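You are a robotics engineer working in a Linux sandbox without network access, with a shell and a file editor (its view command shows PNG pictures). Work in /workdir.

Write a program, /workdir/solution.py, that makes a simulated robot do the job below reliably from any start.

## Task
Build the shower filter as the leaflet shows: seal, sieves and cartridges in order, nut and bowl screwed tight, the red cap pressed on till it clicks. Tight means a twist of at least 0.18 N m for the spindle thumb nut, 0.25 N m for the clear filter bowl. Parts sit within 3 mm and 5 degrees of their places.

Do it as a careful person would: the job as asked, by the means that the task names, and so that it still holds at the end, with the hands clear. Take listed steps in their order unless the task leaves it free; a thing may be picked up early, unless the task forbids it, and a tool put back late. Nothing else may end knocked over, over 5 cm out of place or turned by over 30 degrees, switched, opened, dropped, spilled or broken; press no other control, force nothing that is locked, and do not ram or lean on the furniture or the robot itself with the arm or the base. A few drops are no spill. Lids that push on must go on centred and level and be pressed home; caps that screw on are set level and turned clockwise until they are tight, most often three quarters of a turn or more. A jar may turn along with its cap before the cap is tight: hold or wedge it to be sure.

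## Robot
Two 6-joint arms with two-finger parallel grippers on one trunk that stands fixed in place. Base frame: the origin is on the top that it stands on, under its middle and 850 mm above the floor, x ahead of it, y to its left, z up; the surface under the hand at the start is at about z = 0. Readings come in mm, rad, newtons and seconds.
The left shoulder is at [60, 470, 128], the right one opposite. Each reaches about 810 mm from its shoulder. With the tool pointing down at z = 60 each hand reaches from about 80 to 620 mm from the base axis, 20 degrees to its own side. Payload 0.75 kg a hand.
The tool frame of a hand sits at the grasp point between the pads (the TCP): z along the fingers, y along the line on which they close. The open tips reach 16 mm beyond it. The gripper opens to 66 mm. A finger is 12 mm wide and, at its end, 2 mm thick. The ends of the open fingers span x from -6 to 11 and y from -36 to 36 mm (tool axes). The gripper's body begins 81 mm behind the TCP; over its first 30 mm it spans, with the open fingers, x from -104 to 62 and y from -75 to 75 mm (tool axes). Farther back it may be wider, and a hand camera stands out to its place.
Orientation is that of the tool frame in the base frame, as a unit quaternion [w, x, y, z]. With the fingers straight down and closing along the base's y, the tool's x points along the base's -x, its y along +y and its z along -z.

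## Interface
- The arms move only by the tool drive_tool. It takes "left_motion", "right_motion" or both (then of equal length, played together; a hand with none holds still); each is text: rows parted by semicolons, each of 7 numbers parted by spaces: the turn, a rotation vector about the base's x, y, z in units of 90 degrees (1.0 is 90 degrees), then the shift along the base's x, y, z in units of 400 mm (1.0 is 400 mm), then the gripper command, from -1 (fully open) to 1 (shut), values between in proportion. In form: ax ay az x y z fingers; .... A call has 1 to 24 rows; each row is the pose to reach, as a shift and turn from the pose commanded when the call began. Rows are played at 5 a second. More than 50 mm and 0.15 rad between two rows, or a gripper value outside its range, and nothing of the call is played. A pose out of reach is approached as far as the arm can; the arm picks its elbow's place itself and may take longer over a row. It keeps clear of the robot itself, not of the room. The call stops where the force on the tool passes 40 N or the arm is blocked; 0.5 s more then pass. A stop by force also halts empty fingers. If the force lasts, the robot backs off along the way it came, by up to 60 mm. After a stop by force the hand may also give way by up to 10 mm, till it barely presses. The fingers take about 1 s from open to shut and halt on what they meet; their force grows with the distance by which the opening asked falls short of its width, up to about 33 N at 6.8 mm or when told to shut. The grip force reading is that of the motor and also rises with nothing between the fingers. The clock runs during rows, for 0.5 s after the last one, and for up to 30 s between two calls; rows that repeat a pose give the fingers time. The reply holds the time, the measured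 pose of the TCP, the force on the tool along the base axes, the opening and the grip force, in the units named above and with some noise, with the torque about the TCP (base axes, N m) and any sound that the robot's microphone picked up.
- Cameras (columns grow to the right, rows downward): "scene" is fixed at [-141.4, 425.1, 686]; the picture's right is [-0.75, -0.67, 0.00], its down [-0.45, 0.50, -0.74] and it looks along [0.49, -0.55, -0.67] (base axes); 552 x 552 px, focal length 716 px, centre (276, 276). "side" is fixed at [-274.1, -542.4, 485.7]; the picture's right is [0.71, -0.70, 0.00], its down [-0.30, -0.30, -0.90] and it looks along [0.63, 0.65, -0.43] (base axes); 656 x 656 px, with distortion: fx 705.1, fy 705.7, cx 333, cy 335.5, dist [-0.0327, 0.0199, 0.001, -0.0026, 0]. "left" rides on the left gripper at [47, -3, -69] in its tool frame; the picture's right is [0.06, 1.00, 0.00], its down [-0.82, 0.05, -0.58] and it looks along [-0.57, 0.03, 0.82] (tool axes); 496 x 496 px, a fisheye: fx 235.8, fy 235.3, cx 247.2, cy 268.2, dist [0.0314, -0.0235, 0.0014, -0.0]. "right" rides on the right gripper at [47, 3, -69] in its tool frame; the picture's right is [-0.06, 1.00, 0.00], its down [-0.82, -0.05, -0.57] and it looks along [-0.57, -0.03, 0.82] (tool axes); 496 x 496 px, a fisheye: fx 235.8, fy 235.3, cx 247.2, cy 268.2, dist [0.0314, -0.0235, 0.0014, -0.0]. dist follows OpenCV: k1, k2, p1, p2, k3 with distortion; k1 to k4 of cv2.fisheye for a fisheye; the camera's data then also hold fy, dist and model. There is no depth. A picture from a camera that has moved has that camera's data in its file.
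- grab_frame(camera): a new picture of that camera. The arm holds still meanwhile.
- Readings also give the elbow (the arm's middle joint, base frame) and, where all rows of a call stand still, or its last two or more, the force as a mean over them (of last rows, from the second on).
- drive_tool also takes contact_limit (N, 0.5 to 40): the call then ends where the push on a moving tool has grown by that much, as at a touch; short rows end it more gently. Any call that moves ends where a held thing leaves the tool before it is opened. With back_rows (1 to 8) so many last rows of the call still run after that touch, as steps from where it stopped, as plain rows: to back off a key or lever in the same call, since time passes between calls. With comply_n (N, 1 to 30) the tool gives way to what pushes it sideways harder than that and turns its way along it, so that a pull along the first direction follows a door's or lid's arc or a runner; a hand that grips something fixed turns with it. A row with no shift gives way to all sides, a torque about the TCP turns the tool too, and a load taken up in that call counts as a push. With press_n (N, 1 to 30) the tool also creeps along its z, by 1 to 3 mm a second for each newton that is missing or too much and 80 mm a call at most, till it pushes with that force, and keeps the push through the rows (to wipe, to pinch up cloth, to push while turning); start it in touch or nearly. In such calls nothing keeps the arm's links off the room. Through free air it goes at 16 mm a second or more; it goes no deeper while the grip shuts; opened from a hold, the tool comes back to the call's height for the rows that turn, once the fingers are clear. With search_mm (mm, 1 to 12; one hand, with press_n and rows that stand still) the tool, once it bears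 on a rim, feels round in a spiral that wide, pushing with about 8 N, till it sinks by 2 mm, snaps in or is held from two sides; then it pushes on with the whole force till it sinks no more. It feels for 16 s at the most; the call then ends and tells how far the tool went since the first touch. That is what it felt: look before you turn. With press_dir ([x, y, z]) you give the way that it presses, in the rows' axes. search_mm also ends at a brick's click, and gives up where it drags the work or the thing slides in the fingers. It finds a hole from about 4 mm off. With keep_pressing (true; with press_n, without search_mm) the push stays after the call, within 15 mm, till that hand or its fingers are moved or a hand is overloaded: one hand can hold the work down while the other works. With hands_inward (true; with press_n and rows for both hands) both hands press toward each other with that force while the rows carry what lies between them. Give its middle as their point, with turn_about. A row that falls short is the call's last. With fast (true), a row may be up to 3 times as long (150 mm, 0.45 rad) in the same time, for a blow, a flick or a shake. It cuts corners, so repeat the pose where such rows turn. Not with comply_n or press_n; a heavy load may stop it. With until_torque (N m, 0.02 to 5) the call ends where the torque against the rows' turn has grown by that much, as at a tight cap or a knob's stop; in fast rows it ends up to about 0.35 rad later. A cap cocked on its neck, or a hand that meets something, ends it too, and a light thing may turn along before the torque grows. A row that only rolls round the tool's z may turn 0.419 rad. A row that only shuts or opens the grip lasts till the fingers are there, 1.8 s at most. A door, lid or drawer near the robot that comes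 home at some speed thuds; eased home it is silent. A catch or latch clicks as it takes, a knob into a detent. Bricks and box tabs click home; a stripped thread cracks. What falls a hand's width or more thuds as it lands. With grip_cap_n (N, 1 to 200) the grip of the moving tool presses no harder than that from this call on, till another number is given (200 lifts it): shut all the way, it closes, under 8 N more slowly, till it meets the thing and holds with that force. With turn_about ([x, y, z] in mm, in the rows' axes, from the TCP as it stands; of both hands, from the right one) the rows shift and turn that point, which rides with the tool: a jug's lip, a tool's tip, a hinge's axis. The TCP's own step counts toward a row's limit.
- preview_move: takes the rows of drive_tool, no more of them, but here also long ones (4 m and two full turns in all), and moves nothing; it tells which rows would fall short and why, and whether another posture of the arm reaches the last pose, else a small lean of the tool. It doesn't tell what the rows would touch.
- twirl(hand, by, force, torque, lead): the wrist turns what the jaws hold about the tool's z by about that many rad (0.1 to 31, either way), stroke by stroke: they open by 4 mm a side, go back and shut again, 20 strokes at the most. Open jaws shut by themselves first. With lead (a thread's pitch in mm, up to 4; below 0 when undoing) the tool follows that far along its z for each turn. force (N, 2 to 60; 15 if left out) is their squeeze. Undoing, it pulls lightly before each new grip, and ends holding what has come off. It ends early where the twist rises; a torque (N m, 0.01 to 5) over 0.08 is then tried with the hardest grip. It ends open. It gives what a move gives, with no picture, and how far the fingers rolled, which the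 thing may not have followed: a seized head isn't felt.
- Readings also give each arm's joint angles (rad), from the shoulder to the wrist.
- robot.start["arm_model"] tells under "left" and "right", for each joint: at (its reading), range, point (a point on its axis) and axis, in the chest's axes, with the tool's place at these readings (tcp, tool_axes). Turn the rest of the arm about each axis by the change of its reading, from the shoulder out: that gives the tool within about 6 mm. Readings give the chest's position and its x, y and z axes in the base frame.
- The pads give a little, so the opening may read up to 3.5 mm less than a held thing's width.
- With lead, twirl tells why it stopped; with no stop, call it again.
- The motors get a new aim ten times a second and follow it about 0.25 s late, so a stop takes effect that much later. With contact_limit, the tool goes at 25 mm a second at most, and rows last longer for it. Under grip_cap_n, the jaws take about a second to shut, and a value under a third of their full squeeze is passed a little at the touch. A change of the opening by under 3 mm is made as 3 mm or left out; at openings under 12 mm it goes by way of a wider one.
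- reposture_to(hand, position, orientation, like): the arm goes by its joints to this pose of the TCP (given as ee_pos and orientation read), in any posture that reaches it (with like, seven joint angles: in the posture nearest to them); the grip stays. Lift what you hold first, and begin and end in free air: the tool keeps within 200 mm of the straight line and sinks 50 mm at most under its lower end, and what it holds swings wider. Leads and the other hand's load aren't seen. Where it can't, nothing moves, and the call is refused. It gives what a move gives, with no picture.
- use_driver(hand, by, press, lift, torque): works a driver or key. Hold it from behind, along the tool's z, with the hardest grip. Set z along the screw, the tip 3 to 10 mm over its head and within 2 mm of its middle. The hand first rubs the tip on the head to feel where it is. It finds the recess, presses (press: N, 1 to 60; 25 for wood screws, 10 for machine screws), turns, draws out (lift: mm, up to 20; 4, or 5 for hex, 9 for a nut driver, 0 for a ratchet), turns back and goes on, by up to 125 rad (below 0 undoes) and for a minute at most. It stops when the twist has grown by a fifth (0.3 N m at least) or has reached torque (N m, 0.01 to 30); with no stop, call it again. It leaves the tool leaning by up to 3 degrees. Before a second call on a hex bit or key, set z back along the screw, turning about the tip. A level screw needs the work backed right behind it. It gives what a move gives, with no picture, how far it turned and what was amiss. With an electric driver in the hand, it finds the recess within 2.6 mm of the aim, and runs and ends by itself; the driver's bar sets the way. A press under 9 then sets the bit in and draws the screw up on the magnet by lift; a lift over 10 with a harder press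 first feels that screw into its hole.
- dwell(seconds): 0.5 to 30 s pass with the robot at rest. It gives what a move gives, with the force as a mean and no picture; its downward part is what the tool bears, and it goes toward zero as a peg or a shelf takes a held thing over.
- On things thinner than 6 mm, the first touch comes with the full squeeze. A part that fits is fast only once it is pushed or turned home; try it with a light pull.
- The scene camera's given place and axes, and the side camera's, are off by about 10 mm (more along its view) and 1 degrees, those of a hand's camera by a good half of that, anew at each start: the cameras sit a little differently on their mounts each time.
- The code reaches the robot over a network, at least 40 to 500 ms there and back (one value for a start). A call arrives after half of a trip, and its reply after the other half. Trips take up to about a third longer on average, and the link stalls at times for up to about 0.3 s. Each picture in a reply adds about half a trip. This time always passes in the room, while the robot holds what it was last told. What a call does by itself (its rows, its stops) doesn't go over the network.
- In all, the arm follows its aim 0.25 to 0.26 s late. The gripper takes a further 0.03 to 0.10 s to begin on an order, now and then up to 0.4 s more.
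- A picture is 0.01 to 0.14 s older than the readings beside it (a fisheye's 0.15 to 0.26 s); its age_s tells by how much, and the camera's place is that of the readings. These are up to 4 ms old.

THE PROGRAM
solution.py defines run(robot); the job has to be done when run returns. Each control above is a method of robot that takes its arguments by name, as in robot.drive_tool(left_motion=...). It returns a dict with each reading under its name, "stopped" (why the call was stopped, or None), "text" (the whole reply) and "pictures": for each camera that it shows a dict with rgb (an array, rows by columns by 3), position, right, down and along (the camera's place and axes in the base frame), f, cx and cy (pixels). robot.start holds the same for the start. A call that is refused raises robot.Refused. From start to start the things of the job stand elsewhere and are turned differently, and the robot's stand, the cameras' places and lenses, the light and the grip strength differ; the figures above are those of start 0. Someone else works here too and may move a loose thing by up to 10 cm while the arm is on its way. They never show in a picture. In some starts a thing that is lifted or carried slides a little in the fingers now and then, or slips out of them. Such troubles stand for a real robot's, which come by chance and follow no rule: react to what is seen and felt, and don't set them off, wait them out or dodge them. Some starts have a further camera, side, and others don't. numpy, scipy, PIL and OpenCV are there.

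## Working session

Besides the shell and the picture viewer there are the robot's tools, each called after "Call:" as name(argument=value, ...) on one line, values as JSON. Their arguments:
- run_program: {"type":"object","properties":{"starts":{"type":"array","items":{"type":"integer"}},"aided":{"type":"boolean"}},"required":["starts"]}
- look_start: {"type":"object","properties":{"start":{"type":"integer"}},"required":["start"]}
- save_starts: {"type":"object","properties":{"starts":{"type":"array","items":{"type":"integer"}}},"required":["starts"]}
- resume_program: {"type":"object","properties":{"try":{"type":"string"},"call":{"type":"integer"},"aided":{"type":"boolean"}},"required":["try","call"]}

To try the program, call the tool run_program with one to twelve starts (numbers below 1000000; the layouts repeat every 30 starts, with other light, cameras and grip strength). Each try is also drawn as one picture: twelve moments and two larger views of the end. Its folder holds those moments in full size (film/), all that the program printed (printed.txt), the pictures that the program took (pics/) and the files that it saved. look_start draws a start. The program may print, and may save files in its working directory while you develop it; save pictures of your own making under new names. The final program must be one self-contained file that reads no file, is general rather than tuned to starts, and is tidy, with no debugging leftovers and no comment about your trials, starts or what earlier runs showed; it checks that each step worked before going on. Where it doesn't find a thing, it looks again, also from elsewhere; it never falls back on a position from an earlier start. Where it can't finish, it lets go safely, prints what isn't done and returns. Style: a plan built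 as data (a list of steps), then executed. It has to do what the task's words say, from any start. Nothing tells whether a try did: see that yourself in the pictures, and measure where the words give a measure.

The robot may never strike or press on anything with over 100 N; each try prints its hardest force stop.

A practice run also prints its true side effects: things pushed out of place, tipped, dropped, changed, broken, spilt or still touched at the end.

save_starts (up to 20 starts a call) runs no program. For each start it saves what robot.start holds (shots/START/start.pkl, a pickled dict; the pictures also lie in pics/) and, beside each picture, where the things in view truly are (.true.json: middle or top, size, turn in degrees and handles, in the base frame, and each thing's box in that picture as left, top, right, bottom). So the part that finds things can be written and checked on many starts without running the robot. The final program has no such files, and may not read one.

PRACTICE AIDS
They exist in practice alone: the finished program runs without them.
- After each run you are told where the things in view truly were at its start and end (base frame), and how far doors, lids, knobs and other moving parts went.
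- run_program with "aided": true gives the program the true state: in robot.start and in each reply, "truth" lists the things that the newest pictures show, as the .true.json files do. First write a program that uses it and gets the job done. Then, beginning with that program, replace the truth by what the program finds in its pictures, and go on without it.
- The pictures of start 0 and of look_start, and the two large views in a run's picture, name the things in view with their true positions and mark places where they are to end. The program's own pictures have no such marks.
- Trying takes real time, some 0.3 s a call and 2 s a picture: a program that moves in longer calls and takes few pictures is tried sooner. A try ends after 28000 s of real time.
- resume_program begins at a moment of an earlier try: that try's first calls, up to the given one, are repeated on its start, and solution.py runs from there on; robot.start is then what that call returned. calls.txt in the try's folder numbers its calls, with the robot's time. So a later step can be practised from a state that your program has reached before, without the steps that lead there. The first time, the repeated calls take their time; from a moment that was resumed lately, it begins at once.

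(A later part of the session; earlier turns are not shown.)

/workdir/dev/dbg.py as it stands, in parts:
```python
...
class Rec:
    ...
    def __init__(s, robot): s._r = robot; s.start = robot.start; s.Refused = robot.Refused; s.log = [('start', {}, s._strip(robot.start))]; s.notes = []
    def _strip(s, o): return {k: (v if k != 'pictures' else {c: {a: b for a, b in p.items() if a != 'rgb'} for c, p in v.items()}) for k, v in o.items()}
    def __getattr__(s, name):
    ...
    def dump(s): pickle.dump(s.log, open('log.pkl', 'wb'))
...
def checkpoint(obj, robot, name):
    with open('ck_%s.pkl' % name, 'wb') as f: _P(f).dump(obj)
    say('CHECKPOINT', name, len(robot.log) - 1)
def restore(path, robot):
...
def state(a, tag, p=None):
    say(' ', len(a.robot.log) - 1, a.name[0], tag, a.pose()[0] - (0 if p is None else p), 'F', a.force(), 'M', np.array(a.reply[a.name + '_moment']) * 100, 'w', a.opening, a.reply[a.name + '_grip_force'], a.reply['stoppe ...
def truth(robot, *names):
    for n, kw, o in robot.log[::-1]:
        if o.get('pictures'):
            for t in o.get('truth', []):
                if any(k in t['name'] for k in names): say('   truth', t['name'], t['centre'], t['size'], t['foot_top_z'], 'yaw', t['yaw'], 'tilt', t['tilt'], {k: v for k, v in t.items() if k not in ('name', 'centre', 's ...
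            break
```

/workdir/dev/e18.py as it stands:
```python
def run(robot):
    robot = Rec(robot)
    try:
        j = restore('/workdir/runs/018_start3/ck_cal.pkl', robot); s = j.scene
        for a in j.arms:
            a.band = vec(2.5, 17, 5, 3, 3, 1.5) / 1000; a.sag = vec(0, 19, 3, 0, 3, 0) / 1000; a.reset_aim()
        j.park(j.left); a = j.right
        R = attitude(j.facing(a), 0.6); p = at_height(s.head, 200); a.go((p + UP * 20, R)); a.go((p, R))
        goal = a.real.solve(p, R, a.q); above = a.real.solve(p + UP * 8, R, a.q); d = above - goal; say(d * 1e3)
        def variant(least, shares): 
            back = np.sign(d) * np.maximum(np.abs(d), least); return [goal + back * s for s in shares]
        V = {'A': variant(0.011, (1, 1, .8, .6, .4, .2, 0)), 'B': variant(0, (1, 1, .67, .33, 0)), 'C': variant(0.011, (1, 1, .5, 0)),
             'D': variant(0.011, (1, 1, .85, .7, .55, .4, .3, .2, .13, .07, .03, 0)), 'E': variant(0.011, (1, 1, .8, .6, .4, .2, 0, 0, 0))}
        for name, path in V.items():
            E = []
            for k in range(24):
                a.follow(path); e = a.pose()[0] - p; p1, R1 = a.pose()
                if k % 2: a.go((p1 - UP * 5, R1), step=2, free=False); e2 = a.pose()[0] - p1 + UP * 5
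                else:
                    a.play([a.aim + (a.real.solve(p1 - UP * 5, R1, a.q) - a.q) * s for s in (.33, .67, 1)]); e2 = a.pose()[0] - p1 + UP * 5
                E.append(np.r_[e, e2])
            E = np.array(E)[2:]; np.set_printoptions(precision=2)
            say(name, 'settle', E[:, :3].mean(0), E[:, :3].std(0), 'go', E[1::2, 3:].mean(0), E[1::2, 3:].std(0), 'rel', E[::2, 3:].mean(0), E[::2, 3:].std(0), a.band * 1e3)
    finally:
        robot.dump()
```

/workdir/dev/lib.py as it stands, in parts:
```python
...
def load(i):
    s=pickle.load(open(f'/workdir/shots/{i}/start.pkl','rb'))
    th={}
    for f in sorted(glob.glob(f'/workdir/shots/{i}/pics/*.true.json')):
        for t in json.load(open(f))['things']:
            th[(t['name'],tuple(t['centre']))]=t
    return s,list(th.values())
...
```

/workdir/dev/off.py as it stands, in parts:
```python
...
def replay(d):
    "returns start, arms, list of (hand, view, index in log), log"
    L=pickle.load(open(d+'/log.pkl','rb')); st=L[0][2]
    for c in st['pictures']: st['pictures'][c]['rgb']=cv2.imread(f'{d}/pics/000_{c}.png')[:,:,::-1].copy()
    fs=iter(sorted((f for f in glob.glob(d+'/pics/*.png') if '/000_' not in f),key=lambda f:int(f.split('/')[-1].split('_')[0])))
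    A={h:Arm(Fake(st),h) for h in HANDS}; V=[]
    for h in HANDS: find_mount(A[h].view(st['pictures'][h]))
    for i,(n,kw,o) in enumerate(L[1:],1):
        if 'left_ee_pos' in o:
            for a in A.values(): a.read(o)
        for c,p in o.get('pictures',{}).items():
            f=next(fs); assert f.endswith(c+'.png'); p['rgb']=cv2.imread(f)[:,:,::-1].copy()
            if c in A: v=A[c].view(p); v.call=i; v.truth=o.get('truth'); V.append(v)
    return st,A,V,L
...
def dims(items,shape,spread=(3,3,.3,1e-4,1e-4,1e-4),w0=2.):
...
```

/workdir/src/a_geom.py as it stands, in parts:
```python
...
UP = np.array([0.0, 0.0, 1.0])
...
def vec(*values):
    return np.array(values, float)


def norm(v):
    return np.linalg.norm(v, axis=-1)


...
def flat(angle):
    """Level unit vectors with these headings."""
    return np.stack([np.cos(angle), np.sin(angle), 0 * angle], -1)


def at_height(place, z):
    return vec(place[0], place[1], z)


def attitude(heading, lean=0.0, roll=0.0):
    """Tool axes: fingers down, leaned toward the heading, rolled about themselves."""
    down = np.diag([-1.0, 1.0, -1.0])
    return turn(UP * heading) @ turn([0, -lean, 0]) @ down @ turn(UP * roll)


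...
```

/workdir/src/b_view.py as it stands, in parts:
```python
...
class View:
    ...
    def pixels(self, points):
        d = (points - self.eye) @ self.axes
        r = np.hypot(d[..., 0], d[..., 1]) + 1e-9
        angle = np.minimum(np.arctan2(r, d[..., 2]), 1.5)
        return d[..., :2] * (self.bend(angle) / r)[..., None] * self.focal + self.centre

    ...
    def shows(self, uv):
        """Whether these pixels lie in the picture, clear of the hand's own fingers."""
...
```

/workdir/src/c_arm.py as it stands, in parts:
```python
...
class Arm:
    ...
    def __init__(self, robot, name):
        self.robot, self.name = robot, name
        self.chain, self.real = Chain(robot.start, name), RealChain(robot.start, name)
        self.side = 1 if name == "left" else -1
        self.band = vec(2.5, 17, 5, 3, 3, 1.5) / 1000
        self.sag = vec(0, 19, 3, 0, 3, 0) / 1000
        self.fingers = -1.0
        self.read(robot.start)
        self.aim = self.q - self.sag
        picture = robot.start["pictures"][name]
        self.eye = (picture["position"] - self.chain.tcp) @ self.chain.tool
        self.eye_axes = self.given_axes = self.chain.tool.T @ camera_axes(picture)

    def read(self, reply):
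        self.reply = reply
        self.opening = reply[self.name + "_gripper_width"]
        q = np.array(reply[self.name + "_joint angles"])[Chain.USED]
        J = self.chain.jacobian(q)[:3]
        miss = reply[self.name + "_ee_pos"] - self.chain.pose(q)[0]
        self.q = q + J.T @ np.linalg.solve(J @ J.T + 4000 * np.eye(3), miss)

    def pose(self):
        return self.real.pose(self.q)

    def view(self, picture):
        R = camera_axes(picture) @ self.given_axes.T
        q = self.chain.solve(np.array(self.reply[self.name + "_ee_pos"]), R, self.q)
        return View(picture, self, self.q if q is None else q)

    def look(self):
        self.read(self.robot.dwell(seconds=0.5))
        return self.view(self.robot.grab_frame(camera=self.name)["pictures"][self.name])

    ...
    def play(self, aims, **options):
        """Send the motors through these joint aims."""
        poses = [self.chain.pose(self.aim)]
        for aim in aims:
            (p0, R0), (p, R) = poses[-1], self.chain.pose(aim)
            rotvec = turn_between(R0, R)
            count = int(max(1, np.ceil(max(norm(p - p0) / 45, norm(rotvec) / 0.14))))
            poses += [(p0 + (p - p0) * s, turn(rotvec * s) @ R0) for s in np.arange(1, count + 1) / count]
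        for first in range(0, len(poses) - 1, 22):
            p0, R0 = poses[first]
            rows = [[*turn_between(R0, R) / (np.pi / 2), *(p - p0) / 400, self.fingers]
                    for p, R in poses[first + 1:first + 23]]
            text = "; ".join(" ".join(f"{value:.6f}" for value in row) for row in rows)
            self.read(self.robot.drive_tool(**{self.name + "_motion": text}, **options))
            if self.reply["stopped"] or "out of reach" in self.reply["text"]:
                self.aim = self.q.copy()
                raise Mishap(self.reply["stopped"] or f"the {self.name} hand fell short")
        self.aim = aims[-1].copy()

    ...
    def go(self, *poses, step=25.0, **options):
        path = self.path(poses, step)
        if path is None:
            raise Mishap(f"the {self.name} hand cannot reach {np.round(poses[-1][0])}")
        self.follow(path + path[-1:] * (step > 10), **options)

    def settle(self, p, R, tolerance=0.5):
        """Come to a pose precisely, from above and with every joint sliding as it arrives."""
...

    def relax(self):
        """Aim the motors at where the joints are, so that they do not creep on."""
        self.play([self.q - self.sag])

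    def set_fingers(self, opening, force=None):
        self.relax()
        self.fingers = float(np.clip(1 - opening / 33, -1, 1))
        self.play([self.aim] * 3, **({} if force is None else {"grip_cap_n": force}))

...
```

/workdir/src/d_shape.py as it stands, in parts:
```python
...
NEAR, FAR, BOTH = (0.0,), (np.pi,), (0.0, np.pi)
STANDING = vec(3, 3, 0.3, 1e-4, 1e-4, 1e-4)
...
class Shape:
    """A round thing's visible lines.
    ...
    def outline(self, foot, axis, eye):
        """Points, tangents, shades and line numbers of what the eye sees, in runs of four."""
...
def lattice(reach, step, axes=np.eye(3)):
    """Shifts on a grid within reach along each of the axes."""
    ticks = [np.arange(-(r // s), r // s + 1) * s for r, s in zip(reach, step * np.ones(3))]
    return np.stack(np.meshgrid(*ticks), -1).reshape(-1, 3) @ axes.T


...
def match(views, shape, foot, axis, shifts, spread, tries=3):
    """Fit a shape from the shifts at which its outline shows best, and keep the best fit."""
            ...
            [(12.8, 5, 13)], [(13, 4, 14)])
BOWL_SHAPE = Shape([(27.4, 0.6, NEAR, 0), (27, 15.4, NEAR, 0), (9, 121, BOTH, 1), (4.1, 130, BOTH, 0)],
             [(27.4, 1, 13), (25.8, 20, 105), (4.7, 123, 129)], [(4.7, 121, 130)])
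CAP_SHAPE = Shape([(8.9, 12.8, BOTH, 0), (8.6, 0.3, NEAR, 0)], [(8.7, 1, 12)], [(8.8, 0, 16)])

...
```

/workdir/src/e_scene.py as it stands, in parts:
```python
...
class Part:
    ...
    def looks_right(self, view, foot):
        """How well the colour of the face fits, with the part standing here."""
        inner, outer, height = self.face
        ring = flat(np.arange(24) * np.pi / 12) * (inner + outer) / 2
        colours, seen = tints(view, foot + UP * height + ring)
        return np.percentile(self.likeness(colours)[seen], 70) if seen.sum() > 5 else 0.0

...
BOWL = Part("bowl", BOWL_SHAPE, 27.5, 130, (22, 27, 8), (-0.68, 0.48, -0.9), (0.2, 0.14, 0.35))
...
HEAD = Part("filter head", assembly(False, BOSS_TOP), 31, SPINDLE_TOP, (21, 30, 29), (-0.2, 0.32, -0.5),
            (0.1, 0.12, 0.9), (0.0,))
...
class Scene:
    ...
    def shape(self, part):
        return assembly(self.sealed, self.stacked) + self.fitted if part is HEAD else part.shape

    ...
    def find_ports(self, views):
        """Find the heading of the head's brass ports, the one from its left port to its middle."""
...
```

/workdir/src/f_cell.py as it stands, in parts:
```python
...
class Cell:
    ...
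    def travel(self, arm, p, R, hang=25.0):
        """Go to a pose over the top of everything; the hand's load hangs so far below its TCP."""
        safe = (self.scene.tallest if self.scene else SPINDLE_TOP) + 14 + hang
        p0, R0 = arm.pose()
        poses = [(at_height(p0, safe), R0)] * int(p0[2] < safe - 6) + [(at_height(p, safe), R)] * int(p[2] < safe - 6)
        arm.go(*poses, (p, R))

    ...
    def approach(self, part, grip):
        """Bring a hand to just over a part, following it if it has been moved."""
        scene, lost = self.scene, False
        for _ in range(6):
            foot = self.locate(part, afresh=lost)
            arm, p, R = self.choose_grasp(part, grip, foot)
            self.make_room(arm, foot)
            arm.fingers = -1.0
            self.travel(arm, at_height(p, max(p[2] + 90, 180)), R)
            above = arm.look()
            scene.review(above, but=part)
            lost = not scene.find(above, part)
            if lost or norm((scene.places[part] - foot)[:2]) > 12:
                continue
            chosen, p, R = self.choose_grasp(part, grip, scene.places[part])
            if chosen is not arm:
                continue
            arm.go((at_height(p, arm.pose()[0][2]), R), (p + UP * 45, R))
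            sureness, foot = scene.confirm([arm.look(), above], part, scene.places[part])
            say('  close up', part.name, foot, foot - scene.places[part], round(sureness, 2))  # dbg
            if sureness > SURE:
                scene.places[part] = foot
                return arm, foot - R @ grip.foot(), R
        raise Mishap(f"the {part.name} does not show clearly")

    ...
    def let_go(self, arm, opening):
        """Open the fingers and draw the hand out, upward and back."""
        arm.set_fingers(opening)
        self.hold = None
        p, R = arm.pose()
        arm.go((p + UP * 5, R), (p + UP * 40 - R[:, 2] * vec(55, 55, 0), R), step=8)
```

View /workdir/v/m.png

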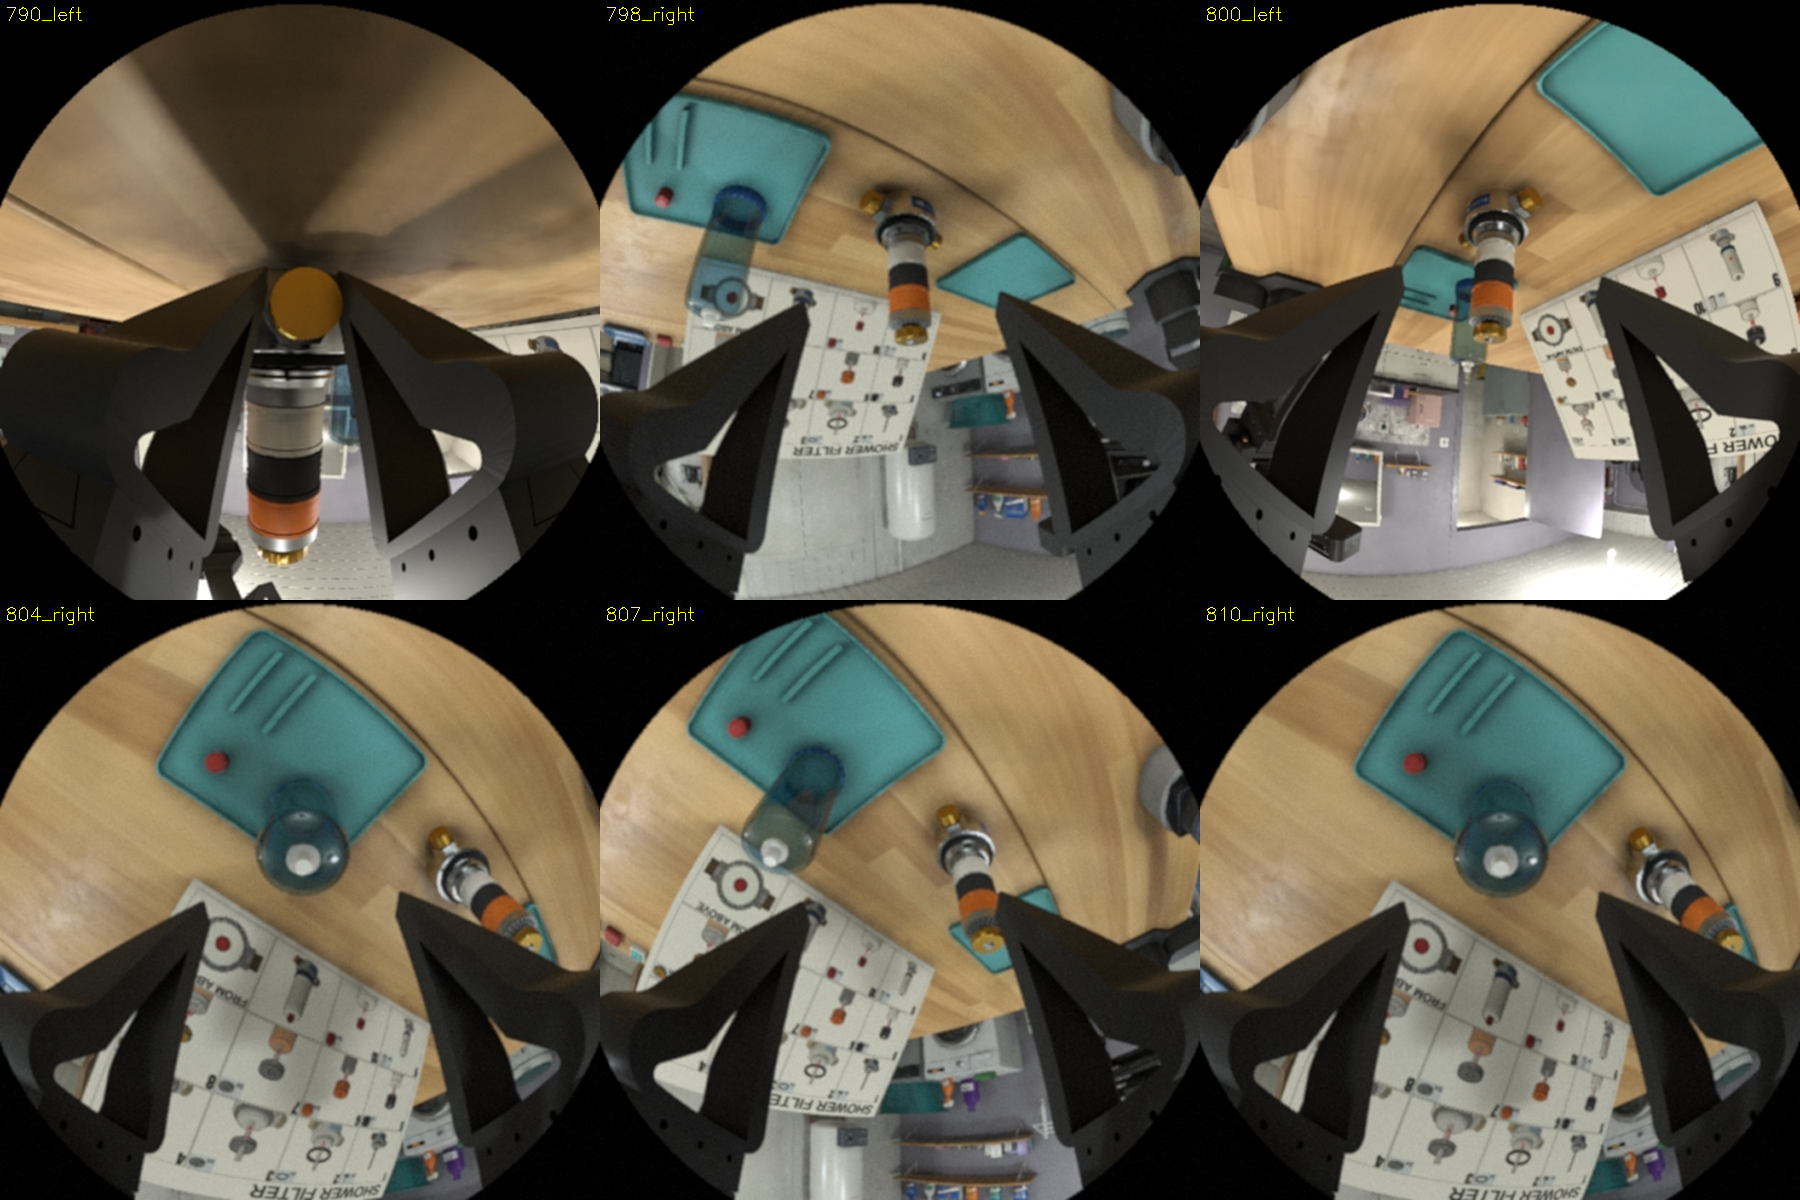

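```bash
cd /workdir; cat >> dev/off.py <<'E'
_d=open('/workdir/dev/dbg.py').read(); exec(_d); 
def say(*a): pass
np.set_printoptions(precision=2,suppress=True,linewidth=220)
def views_of(d,ck=None):
    "views of a (resumed) run with the calibration of a checkpoint"
    L=pickle.load(open(d+'/log.pkl','rb')); j=restore(ck or d+'/ck_cal.pkl',None); A={a.name:a for a in j.arms}; V=[]
    fs=sorted(glob.glob(d+'/pics/*.png'),key=lambda f:int(f.split('/')[-1].split('_')[0])); n=sum(len(o.get('pictures',{})) for _,_,o in L[1:]); fs=iter(fs[len(fs)-n:])
    for i,(n,kw,o) in enumerate(L[1:],1):
        if 'left_ee_pos' in o:
            for a in A.values(): a.read(o)
        for c,p in o.get('pictures',{}).items():
            f=next(fs); assert f.endswith(c+'.png'); p['rgb']=cv2.imread(f)[:,:,::-1].copy()
            if c in A: v=A[c].view(p); v.call=i; v.truth=o.get('truth'); v.file=f.split('/')[-1]; V.append(v)
    return j,V,L
def crop(v,items,half=80,k=4,at=None):
    "items: (shape, foot, axis); enlarged crop with the outlines' points"
    P=np.vstack([s.outline(f,a,v.eye)[0] for s,f,a in items]); uv=v.pixels(P); c=(uv.min(0)+uv.max(0))/2 if at is None else v.pixels(at)
    im=cv2.warpAffine(v.raw,np.array([[k,0,(half-c[0])*k],[0,k,(half-c[1])*k]],float),(2*half*k,2*half*k),flags=cv2.INTER_CUBIC)
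    for p,ok in zip((uv-c+half)*k,v.shows(uv)): cv2.circle(im,tuple(np.round(p).astype(int).tolist()),1,(0,255,0) if ok else (255,0,0),-1)
    cv2.putText(im,getattr(v,'file',''),(4,14),0,.45,(255,255,0)); return im
def sheet(name,ims,cols):
    while len(ims)%cols: ims.append(ims[0]*0)
    cv2.imwrite('/workdir/v/'+name+'.png',np.vstack([np.hstack(ims[i:i+cols]) for i in range(0,len(ims),cols)])[:,:,::-1])
E
cat > /tmp/a2.py <<'E'
exec(open('/workdir/dev/off.py').read())
j,V,L=views_of('/workdir/runs/028_start3','/workdir/runs/027_start3/ck_tight.pkl')
f=vec(338.3,-216.7,4); print([v.file for v in V])
sheet('m',[crop(v,[(BOWL.shape,f,UP)]) for v in (V[0],V[2],V[3])]+[crop(v,[(j.scene.shape(HEAD),vec(276.2,-61.3,0),UP)]) for v in (V[0],V[1],V[3])],3)
E
python3 /tmp/a2.py
```

```text
['798_right.png', '800_left.png', '804_right.png', '807_right.png', '810_right.png', '813_right.png', '816_right.png', '819_right.png', '822_right.png', '825_right.png', '828_right.png', '831_right.png', '834_right.png']
```

View /workdir/v/m.png

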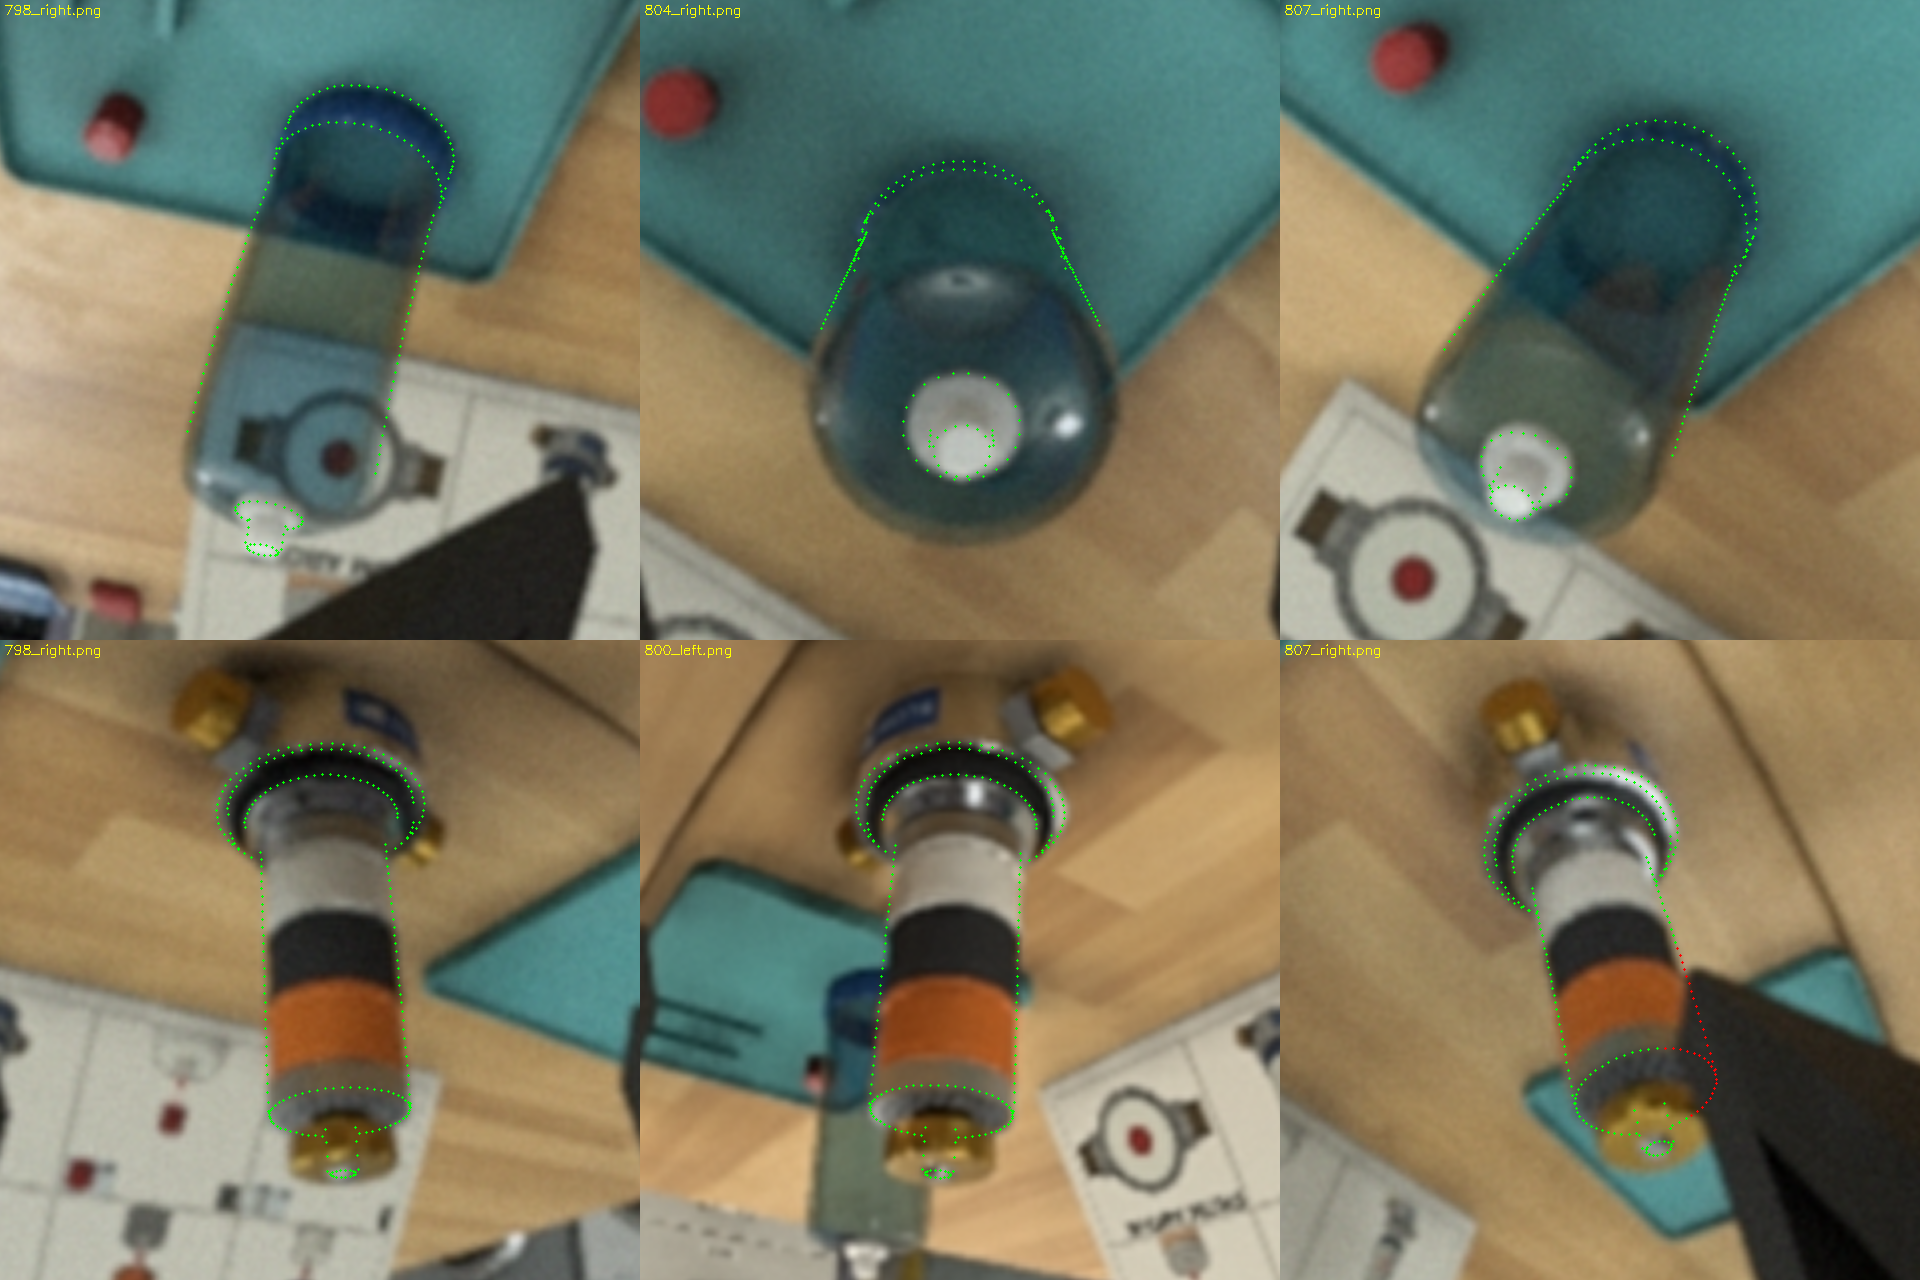

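```bash
cd /workdir; cat > /tmp/a2.py <<'E'
exec(open('/workdir/dev/off.py').read())
j,V,L=views_of('/workdir/runs/028_start3','/workdir/runs/027_start3/ck_tight.pkl')
f=vec(338.3,-216.7,4)
sh=Shape([(27.4, 0.6, NEAR, 0), (27, 15.4, NEAR, 0), (25.4,110,FAR,-1),(9, 121, BOTH, 1), (4.1, 130, BOTH, 0)],[(27.4, 1, 13), (25.8, 20, 105), (4.7, 123, 129)], [(4.7, 121, 130)])
s2,x=dims([([V[0],V[2],V[3],V[4],V[5]],f,UP)],sh); print(x)
for v in V[:5]: print(v.file,match([v],s2,f,UP,lattice((6,6,0),.8),STANDING),BOWL.looks_right(v,f))
E
python3 /tmp/a2.py
python3 - <<'E'
s=open('/workdir/src/d_shape.py').read()
s=s.replace("(27, 15.4, NEAR, 0), (9, 121, BOTH, 1)","(27, 15.4, NEAR, 0), (25.4, 110, FAR, -1), (9, 121, BOTH, 1)")
open('/workdir/src/d_shape.py','w').write(s)
s=open('/workdir/src/f_cell.py').read()
s=s.replace("self.travel(arm, at_height(p, max(p[2] + 90, 180)), R)","self.travel(arm, at_height(p + R[:, 0] * part.height * 0.6, max(p[2] + 90, 180)), R)")
open('/workdir/src/f_cell.py','w').write(s)
E
./mk dev/e20.py
```

```text
 rims [(28.1, 1.6), (26.6, 15.5), (25.7, 111.1), (9.0, 120.5), (4.3, 129.9)] walls [28.3, 25.7, 4.6] agree [0.62, 0.37, 0.33, 0.8, 0.69, 0.55, 0.57, 0.38]
[[-0.16  0.09  0.29  0.    0.   -0.  ]]
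798_right.png (array([ 338.57, -216.47,    3.99]), array([-0., -0.,  1.]), np.float64(0.6698113207547169)) 0.42200951393810127
800_left.png (array([ 338.71, -217.8 ,    4.02]), array([-0.,  0.,  1.]), np.float64(0.4716981132075472)) 0.10484260821494804
804_right.png (array([ 335.08, -214.94,    4.  ]), array([-0.,  0.,  1.]), np.float64(0.37962962962962965)) 0.7561517293584614
807_right.png (array([ 338.54, -216.8 ,    4.02]), array([ 0., -0.,  1.]), np.float64(0.6509433962264151)) 0.7998267077586318
810_right.png (array([ 338.17, -216.19,    4.15]), array([ 0., -0.,  1.]), np.float64(0.41203703703703703)) 0.7551290607068061
```

Call:
resume_program(try="027_start3", call=723, aided=true)

```text
start 3: the program crashed; ended at 1537 s after 46 calls; force stops 0; side effects: none; picture: runs/029_start3/film.png
truly, at the start (base frame, mm): filter head middle [279.0, -63.0, 71.0], turned -94.0 degrees; seal ring middle [266.0, -301.0, 14.0], turned -90.0 degrees; sieve disc middle [337.0, 190.0, 8.0], turned -90.0 degrees; sieve disc middle [337.0, 130.0, 8.0], turned -90.0 degrees; white floss cartridge middle [265.0, 99.0, 15.0], turned -90.0 degrees; black carbon cartridge middle [265.0, 221.0, 15.0], turned -90.0 degrees; orange bead cartridge middle [265.0, 160.0, 15.0], turned -90.0 degrees; spindle thumb nut middle [261.0, -211.0, 11.0], turned -90.0 degrees; clear filter bowl middle [333.0, -216.0, 69.0], turned -90.0 degrees; red vent cap middle [341.0, -301.0, 12.0], turned -90.0 degrees; cartridge tray middle [300.0, 160.0, 6.0], turned -90.0 degrees; shower filter leaflet middle [550.0, -50.0, 133.0], turned -90.0 degrees; filter parts tray middle [301.0, -256.0, 6.0], turned -90.0 degrees
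truly, at the end (base frame, mm): filter head middle [271.0, -60.0, 71.0], turned -100.0 degrees; seal ring middle [271.0, -60.0, 33.0], turned -48.0 degrees; sieve disc middle [271.0, -61.0, 122.0], turned -133.0 degrees; sieve disc middle [271.0, -60.0, 48.0], turned -98.0 degrees; white floss cartridge middle [271.0, -60.0, 63.0], turned -55.0 degrees; black carbon cartridge middle [271.0, -60.0, 85.0], turned -70.0 degrees; orange bead cartridge middle [272.0, -60.0, 107.0], turned -124.0 degrees; spindle thumb nut middle [271.0, -60.0, 133.0], turned -97.0 degrees; clear filter bowl middle [333.0, -216.0, 69.0], turned -90.0 degrees; red vent cap middle [340.0, -301.0, 12.0], turned -90.0 degrees; filter parts tray middle [300.0, -256.0, 6.0], turned -90.0 degrees; cartridge tray middle [293.0, 160.0, 6.0], turned -92.0 degrees; shower filter leaflet middle [550.0, -50.0, 133.0], turned -90.0 degrees
Traceback (most recent call last):
  File "solution.py", line 1224, in run
    hold = j.pick(BOWL, BY_BODY); truth(robot, 'bowl')
  File "solution.py", line 1041, in pick
    arm, p, R = self.approach(part, grip)
                ~~~~~~~~~~~~~^^^^^^^^^^^^
  File "solution.py", line 1037, in approach
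    raise Mishap(f"the {part.name} does not show clearly")
<run_path>.Mishap: the bowl does not show clearly
```

```bash
cd /workdir; cat runs/029_start3/out.txt | cut -c1-170
```

```text
   head [276.4 -61.4   0.3] moved [-5.  -0.2  0.3] 0.57
   truth filter head [271.0, -60.0, 71.0] [100.0, 62.0, 142.0] [0.0, 142.0] yaw -100.0 tilt 0 
   find red cap 0.94 [ 346.5 -301.5    4. ] 2
   find bowl 0.55 [ 338.6 -216.4    4. ] 6
  close up bowl [ 337.9 -216.5    4. ] [-0.7 -0.2  0. ] 0.42
   find red cap 0.98 [ 346.5 -301.5    4. ] 2
   find bowl 0.6 [ 338.6 -216.4    4. ] 6
  close up bowl [ 338.  -216.9    4. ] [-0.7 -0.5  0. ] 0.45
   find red cap 0.97 [ 346.5 -301.4    4. ] 2
   find bowl 0.58 [ 338.6 -216.2    4. ] 6
  close up bowl [ 337.9 -216.4    4. ] [-0.7 -0.2  0. ] 0.41
   find red cap 0.97 [ 348.3 -301.3    0. ] 2
   find bowl 0.54 [ 338.7 -216.1    4. ] 6
  close up bowl [ 337.7 -216.5    4. ] [-1.1 -0.4  0. ] 0.37
   find red cap 0.97 [ 346.3 -301.6    4. ] 2
   find bowl 0.57 [ 338.3 -216.4    4. ] 6
  close up bowl [ 337.8 -216.5    4. ] [-0.5 -0.1  0. ] 0.43
   find red cap 0.98 [ 346.6 -301.5    4. ] 2
   find bowl 0.59 [ 338.6 -216.2    4. ] 6
  close up bowl [ 338.  -216.7    4. ] [-0.6 -0.5  0. ] 0.44
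```

```bash
cd /workdir; cat > /tmp/a2.py <<'E'
exec(open('/workdir/dev/off.py').read())
j,V,L=views_of('/workdir/runs/029_start3','/workdir/runs/027_start3/ck_tight.pkl')
f=vec(338.2,-216.5,4)
sheet('m',[crop(v,[(BOWL.shape,f,UP)],100,3) for v in (V[2],V[3],V[5])],3)
E
python3 /tmp/a2.py
```

```text
(no output)
```

View /workdir/v/m.png

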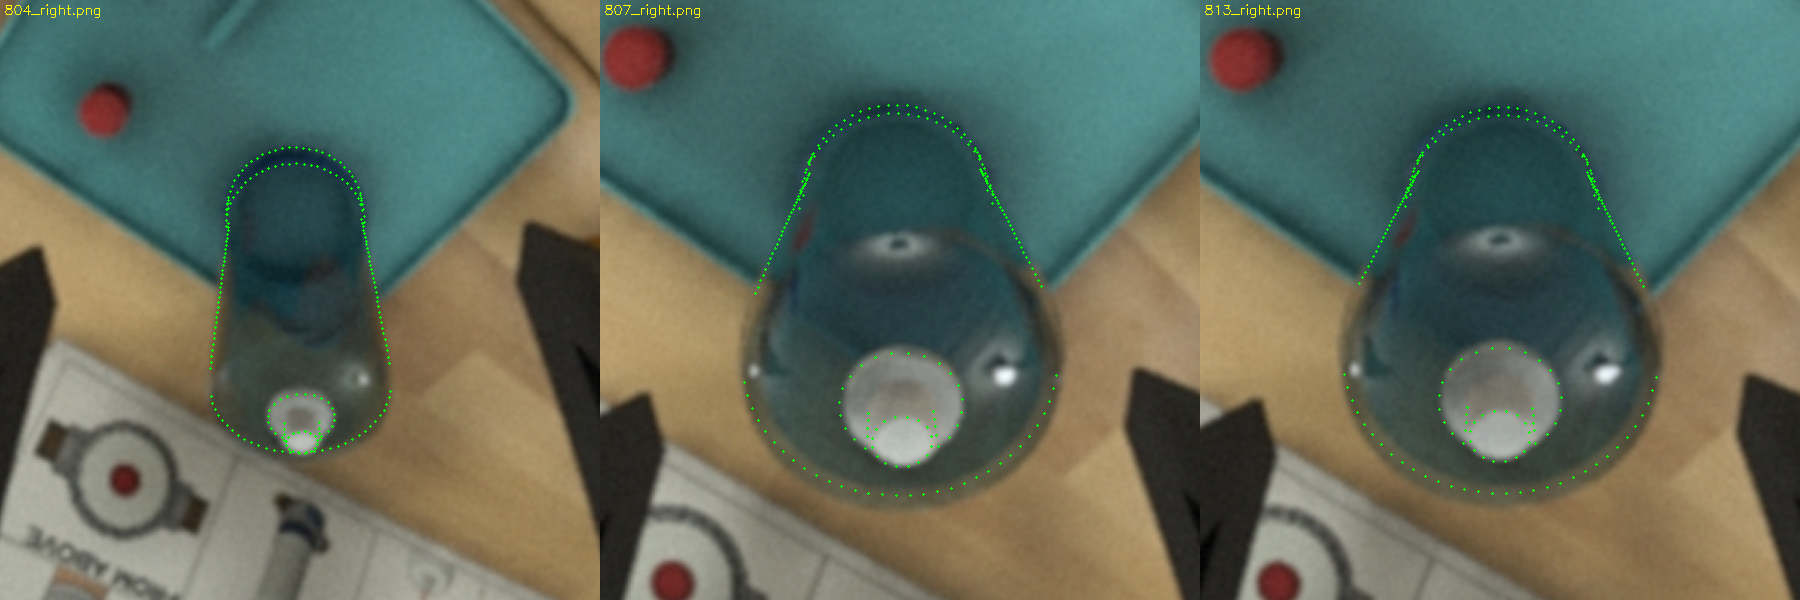

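```bash
cd /workdir; cat > /tmp/a2.py <<'E'
exec(open('/workdir/dev/off.py').read())
j,V,L=views_of('/workdir/runs/029_start3','/workdir/runs/027_start3/ck_tight.pkl')
j,V2,L=views_of('/workdir/runs/028_start3','/workdir/runs/027_start3/ck_tight.pkl')
f=vec(338.3,-216.5,4)
sh=Shape([(27.6, 0.6, NEAR, -1), (26.6, 15.4, NEAR, 1), (25.6,113.5,FAR,-1),(9, 117.5, NEAR, 1), (9,121,FAR,1),(4.3, 130, BOTH, 0)],[(27.8, 1, 13), (25.8, 20, 108), (4.7, 123, 129)], [(4.7, 121, 130)])
vs=[V[0],V[2],V[3],V[4],V[5],V2[2],V2[3],V2[5]]
s2,x=dims([(vs,f,UP)],sh); print(x)
for v in vs: print(v.file,[(m[0],round(m[2],2)) for m in [match([v],s,f,UP,lattice((6,6,0),.8),STANDING) for s in (BOWL.shape,s2)]])
E
python3 /tmp/a2.py
```

```text
 rims [(27.8, 1.4), (26.9, 14.7), (24.7, 114.7), (8.5, 118.5), (8.8, 121.3), (4.1, 130.0)] walls [28.4, 25.5, 4.7] agree [0.62, 0.31, 0.82, 0.85, 0.9, 0.73, 0.72, 0.59, 0.34]
[[-0.44 -0.27  0.45  0.   -0.   -0.  ]]
799_right.png [(array([ 338.74, -216.64,    3.89]), np.float64(0.63)), (array([ 337.86, -216.57,    4.23]), np.float64(0.69))]
804_right.png [(array([ 338.33, -216.58,    3.94]), np.float64(0.58)), (array([ 338.38, -216.58,    3.96]), np.float64(0.7))]
807_right.png [(array([ 340.56, -213.57,    3.86]), np.float64(0.34)), (array([ 337.78, -216.46,    4.41]), np.float64(0.56))]
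810_right.png [(array([ 338.64, -216.38,    3.86]), np.float64(0.61)), (array([ 338.55, -216.41,    3.93]), np.float64(0.72))]
813_right.png [(array([ 336.36, -214.89,    3.92]), np.float64(0.37)), (array([ 337.81, -216.65,    4.3 ]), np.float64(0.54))]
804_right.png [(array([ 335.47, -214.88,    4.02]), np.float64(0.36)), (array([ 337.96, -216.37,    3.99]), np.float64(0.4))]
807_right.png [(array([ 338.11, -216.86,    3.95]), np.float64(0.61)), (array([ 338.26, -216.92,    4.12]), np.float64(0.74))]
813_right.png [(array([ 338.21, -216.74,    3.86]), np.float64(0.67)), (array([ 338.17, -216.87,    4.02]), np.float64(0.74))]
```

```bash
cd /workdir; python3 - <<'E'
import re
s=open('/workdir/src/d_shape.py').read()
a=s.index('BOWL_SHAPE ='); b=s.index('CAP_SHAPE =')
s=s[:a]+'''BOWL_SHAPE = Shape([(27.8, 1.4, NEAR, -1), (24.7, 114.7, FAR, -1), (8.5, 118.5, NEAR, 1), (8.8, 121.3, FAR, 1),
                    (4.1, 130, BOTH, 0)], [(28.2, 1, 13), (25.5, 20, 108), (4.7, 123, 129)], [(4.7, 121, 130)])
'''+s[b:]
open('/workdir/src/d_shape.py','w').write(s)
E
./mk dev/e20.py
```

```text
(no output)
```

Call:
resume_program(try="027_start3", call=723, aided=true)

```text
start 3: the program ran to its end; ended at 1574 s after 62 calls; force stops 0; side effects: none; picture: runs/030_start3/film.png
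truly, at the start (base frame, mm): filter head middle [279.0, -63.0, 71.0], turned -94.0 degrees; seal ring middle [266.0, -301.0, 14.0], turned -90.0 degrees; sieve disc middle [337.0, 190.0, 8.0], turned -90.0 degrees; sieve disc middle [337.0, 130.0, 8.0], turned -90.0 degrees; white floss cartridge middle [265.0, 99.0, 15.0], turned -90.0 degrees; black carbon cartridge middle [265.0, 221.0, 15.0], turned -90.0 degrees; orange bead cartridge middle [265.0, 160.0, 15.0], turned -90.0 degrees; spindle thumb nut middle [261.0, -211.0, 11.0], turned -90.0 degrees; clear filter bowl middle [333.0, -216.0, 69.0], turned -90.0 degrees; red vent cap middle [341.0, -301.0, 12.0], turned -90.0 degrees; cartridge tray middle [300.0, 160.0, 6.0], turned -90.0 degrees; shower filter leaflet middle [550.0, -50.0, 133.0], turned -90.0 degrees; filter parts tray middle [301.0, -256.0, 6.0], turned -90.0 degrees
truly, at the end (base frame, mm): filter head middle [271.0, -61.0, 71.0], turned -100.0 degrees; seal ring middle [271.0, -61.0, 33.0], turned -48.0 degrees; sieve disc middle [271.0, -61.0, 122.0], turned -133.0 degrees; sieve disc middle [271.0, -60.0, 48.0], turned -98.0 degrees; white floss cartridge middle [271.0, -60.0, 63.0], turned -55.0 degrees; black carbon cartridge middle [272.0, -60.0, 85.0], turned -70.0 degrees; orange bead cartridge middle [272.0, -61.0, 107.0], turned -124.0 degrees; spindle thumb nut middle [271.0, -61.0, 133.0], turned -97.0 degrees; clear filter bowl middle [271.0, -61.0, 107.0], turned -95.0 degrees; red vent cap middle [340.0, -301.0, 12.0], turned -90.0 degrees; cartridge tray middle [293.0, 160.0, 6.0], turned -92.0 degrees; filter parts tray middle [300.0, -256.0, 6.0], turned -90.0 degrees; shower filter leaflet middle [550.0,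 -50.0, 133.0], turned -90.0 degrees
```

```bash
cd /workdir; cat runs/030_start3/out.txt | cut -c1-170
```

```text
   head [276.5 -61.3   0.3] moved [-4.9 -0.1  0.3] 0.56
   truth filter head [271.0, -60.0, 71.0] [100.0, 62.0, 142.0] [0.0, 142.0] yaw -100.0 tilt 0 
   find red cap 0.97 [ 348.  -301.5    0. ] 2
   find bowl 0.75 [ 338.5 -216.5    4. ] 2
  close up bowl [ 337.9 -216.8    4. ] [-0.6 -0.3  0. ] 0.62
  20 r down [ 0.1 -0.1 -0.1] F [0.5 0.8 2.2] M [-5. 13. -1.] w 65.9 0.1 
  22 r shut [ 0.2 -0.9 -0.5] F [2.2 2.1 1.2] M [-11.  -5.   1.] w 51.8 13.2 
   in hand [ 1.3  1.  99.4] change [ 1.4  1.  -1.1] [-0.2 -0.2  0. ] 0.6 51.8
   truth clear filter bowl [332.0, -216.0, 117.0] [54.0, 54.0, 130.0] [52.0, 182.0] yaw -90.0 tilt 0 
   in hand [-0.3  1.6 99.7] change [-1.6  0.6  0.4] [ 0.6 -0.3  0. ] 0.51 51.8
   head [276.8 -61.6   0.5] moved [ 0.3 -0.3  0.5] 0.53
   truth filter head [271.0, -60.0, 71.0] [100.0, 62.0, 142.0] [0.0, 142.0] yaw -100.0 tilt 0 
   truth clear filter bowl [273.0, -57.0, 215.0] [54.0, 54.0, 130.0] [150.0, 280.0] yaw -93.0 tilt 0 
   in hand [ 0.2  1.3 99.3] change [ 0.5 -0.3 -0.4] [-0.   0.1 -0. ] 0.55 51.8
   head [276.6 -61.2   0.8] moved [-0.2  0.3  0.8] 0.54
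  off [ 0.2 -0.1 -0.5] tilt [-0.2  0.1 57.3]
   truth filter head [271.0, -60.0, 71.0] [100.0, 62.0, 142.0] [0.0, 142.0] yaw -100.0 tilt 0 
   truth clear filter bowl [272.0, -61.0, 211.0] [54.0, 54.0, 130.0] [146.0, 276.0] yaw -93.0 tilt 0 
  40 r drop [ 0.1 -0.4 -0.9] F [4.  8.  2.4] M [-11.   4.  -2.] w 51.8 12.8 
  41 r drop [ 0.5  0.6 -1.4] F [3.5 7.  1.2] M [-13.   6.   0.] w 51.8 13.0 
  42 r drop [0.9 0.6 1.6] F [3.3 6.1 0.2] M [-10.   9.   0.] w 51.8 12.9 
   in hand [ -1.6   1.4 100. ] change [-1.8  0.1  0.7] [ 0.4 -0.1  0. ] 0.45 51.8
   head [276.3 -61.4   0.9] moved [-0.2 -0.1  0.9] 0.46
  off [ 1.5  0.4 -1.4] tilt [-0.2 -0.2 57.3]
   in hand [-1.5  2.  99.7] change [ 0.1  0.6 -0.3] [ 0.3 -0.2  0. ] 0.44 51.5
   head [276.2 -61.4   0.8] moved [-0.2  0.   0.8] 0.46
  off [-0.2 -0.1  0.4] tilt [-0.1 -0.3 57.3]
   truth filter head [271.0, -60.0, 71.0] [100.0, 62.0, 142.0] [0.0, 142.0] yaw -100.0 tilt 0 
   truth clear filter bowl [272.0, -62.0, 112.0] [54.0, 54.0, 130.0] [47.0, 177.0] yaw -93.0 tilt 1 
CHECKPOINT overboss 53
  54 r z 44 [-0.1  0.2  0.4] F [-1.5 -1.1  5. ] M [-3.  3. -1.] w 51.5 13.4 
  55 r z 42 [-0.1  0.1  2.4] F [1.1 5.6 2.2] M [-29.  12.  -4.] w 51.5 13.6 
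  56 r z 40 [-0.   0.2  4.3] F [ 0.2  2.5 13.8] M [-17.  19.  -2.] w 51.5 13.2 
   truth filter head [271.0, -61.0, 71.0] [100.0, 62.0, 142.0] [0.0, 142.0] yaw -100.0 tilt 0 
   truth seal ring [271.0, -61.0, 33.0] [55.0, 55.0, 5.0] [30.0, 35.0] yaw -48.0 tilt 0 
   truth clear filter bowl [271.0, -61.0, 107.0] [54.0, 54.0, 130.0] [42.0, 172.0] yaw -95.0 tilt 0 
   truth filter head [271.0, -61.0, 71.0] [100.0, 62.0, 142.0] [0.0, 142.0] yaw -100.0 tilt 0 
   truth seal ring [271.0, -61.0, 33.0] [55.0, 55.0, 5.0] [30.0, 35.0] yaw -48.0 tilt 0 
   truth clear filter bowl [271.0, -61.0, 107.0] [54.0, 54.0, 130.0] [43.0, 172.0] yaw -95.0 tilt 0 
CHECKPOINT bowlset 62
```

```bash
cd /workdir; python3 - <<'E'
s=open('src/c_arm.py').read()
s=s.replace('''                self.aim = self.q.copy()
''','''                self.aim = self.q - self.sag
''')
s=s.replace('''    def relax(self):''','''    def roll(self, by, **options):
        """Roll the wrist alone, clockwise from behind; returns False if a rising twist ends it."""
        aim = self.aim
        try:
            self.play([np.r_[aim[:5], aim[5] + by]], **options)
        except Mishap as trouble:
            if "torque" not in str(trouble):
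                raise
            self.aim = np.r_[aim[:5], self.q[5]]
            return False
        return True

    def relax(self):''')
open('src/c_arm.py','w').write(s)
E
cat > dev/e21.py <<'E'
def hold_head(j):
    a, s = j.left, j.scene
    R = attitude(s.ports, 0.9); p = s.head + UP * 25 - flat(s.ports) * 49
    a.fingers = 1 - 40 / 33
    j.travel(a, p + UP * 45 - flat(s.ports) * 35, R); state(a, 'above', p)
    a.settle(p + UP * 12, R, 0.6); a.go((p, R), step=3); state(a, 'at port', p)
    a.set_fingers(0, 200); state(a, 'holding', p); a.look(); truth(j.robot, 'head', 'bowl')
def run(robot):
    robot = Rec(robot)
    try:
        j = restore('/workdir/runs/030_start3/ck_bowlset.pkl', robot); L, a, s = j.left, j.right, j.scene
        s.tallest = 173
        p, R = a.pose(); a.go((p + UP * 60, R))
        s.find_ports([L.look(), a.look()]); say('ports', np.degrees(s.ports))
        hold_head(j)
        R = attitude(s.ports + np.pi, 0, -0.8); p = at_height(s.head, 143)
        a.go((p + UP * 55, R)); v = a.look()
        say(match([v], BOWL.shape, at_height(s.head, 42), UP, lattice((4, 4, 0), 0.6), STANDING * vec(1, 1, 8, 1, 1, 1)), s.head)
        a.go((p + UP * 10, R)); a.settle(p, R); state(a, 'at bowl', p)
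        for k in range(24):
            if norm((a.pose()[0] - p) * vec(1, 1, 0.3)) > 1.5: a.settle(p, R); state(a, 'again', p)
            a.set_fingers(0, 7); state(a, 'shut', p); q0 = a.q[5]
            free = a.roll(1.6, until_torque=0.12)
            state(a, 'rolled %.2f' % (a.q[5] - q0), p)
            if k % 2 == 0 or not free: L.look(); truth(robot, 'head', 'bowl')
            if not free: break
            a.set_fingers(66); a.roll(q0 - a.q[5]); state(a, 'back', p)
        checkpoint(j, robot, 'snug')
        a.set_fingers(0, 200); state(a, 'hard', p); q0 = a.q[5]; M = []
        for k in range(45):
            a.roll(0.02); state(a, 'creep %.3f lag %.3f' % (a.q[5] - q0, a.aim[5] - a.q[5]), p); M.append(a.reply['right_moment'][2])
            if k % 6 == 0: L.look(); truth(robot, 'head', 'bowl')
            if np.mean(M[-3:]) > 0.42: break
        a.set_fingers(66); a.go((a.pose()[0] + UP * 55, a.pose()[1])); a.look(); L.look(); truth(robot, 'head', 'bowl', 'seal')
        j.let_go(L, 44); L.look(); truth(robot, 'head', 'bowl', 'seal')
        checkpoint(j, robot, 'tight')
    finally:
        robot.dump()
E
./mk dev/e21.py
```

```text
(no output)
```

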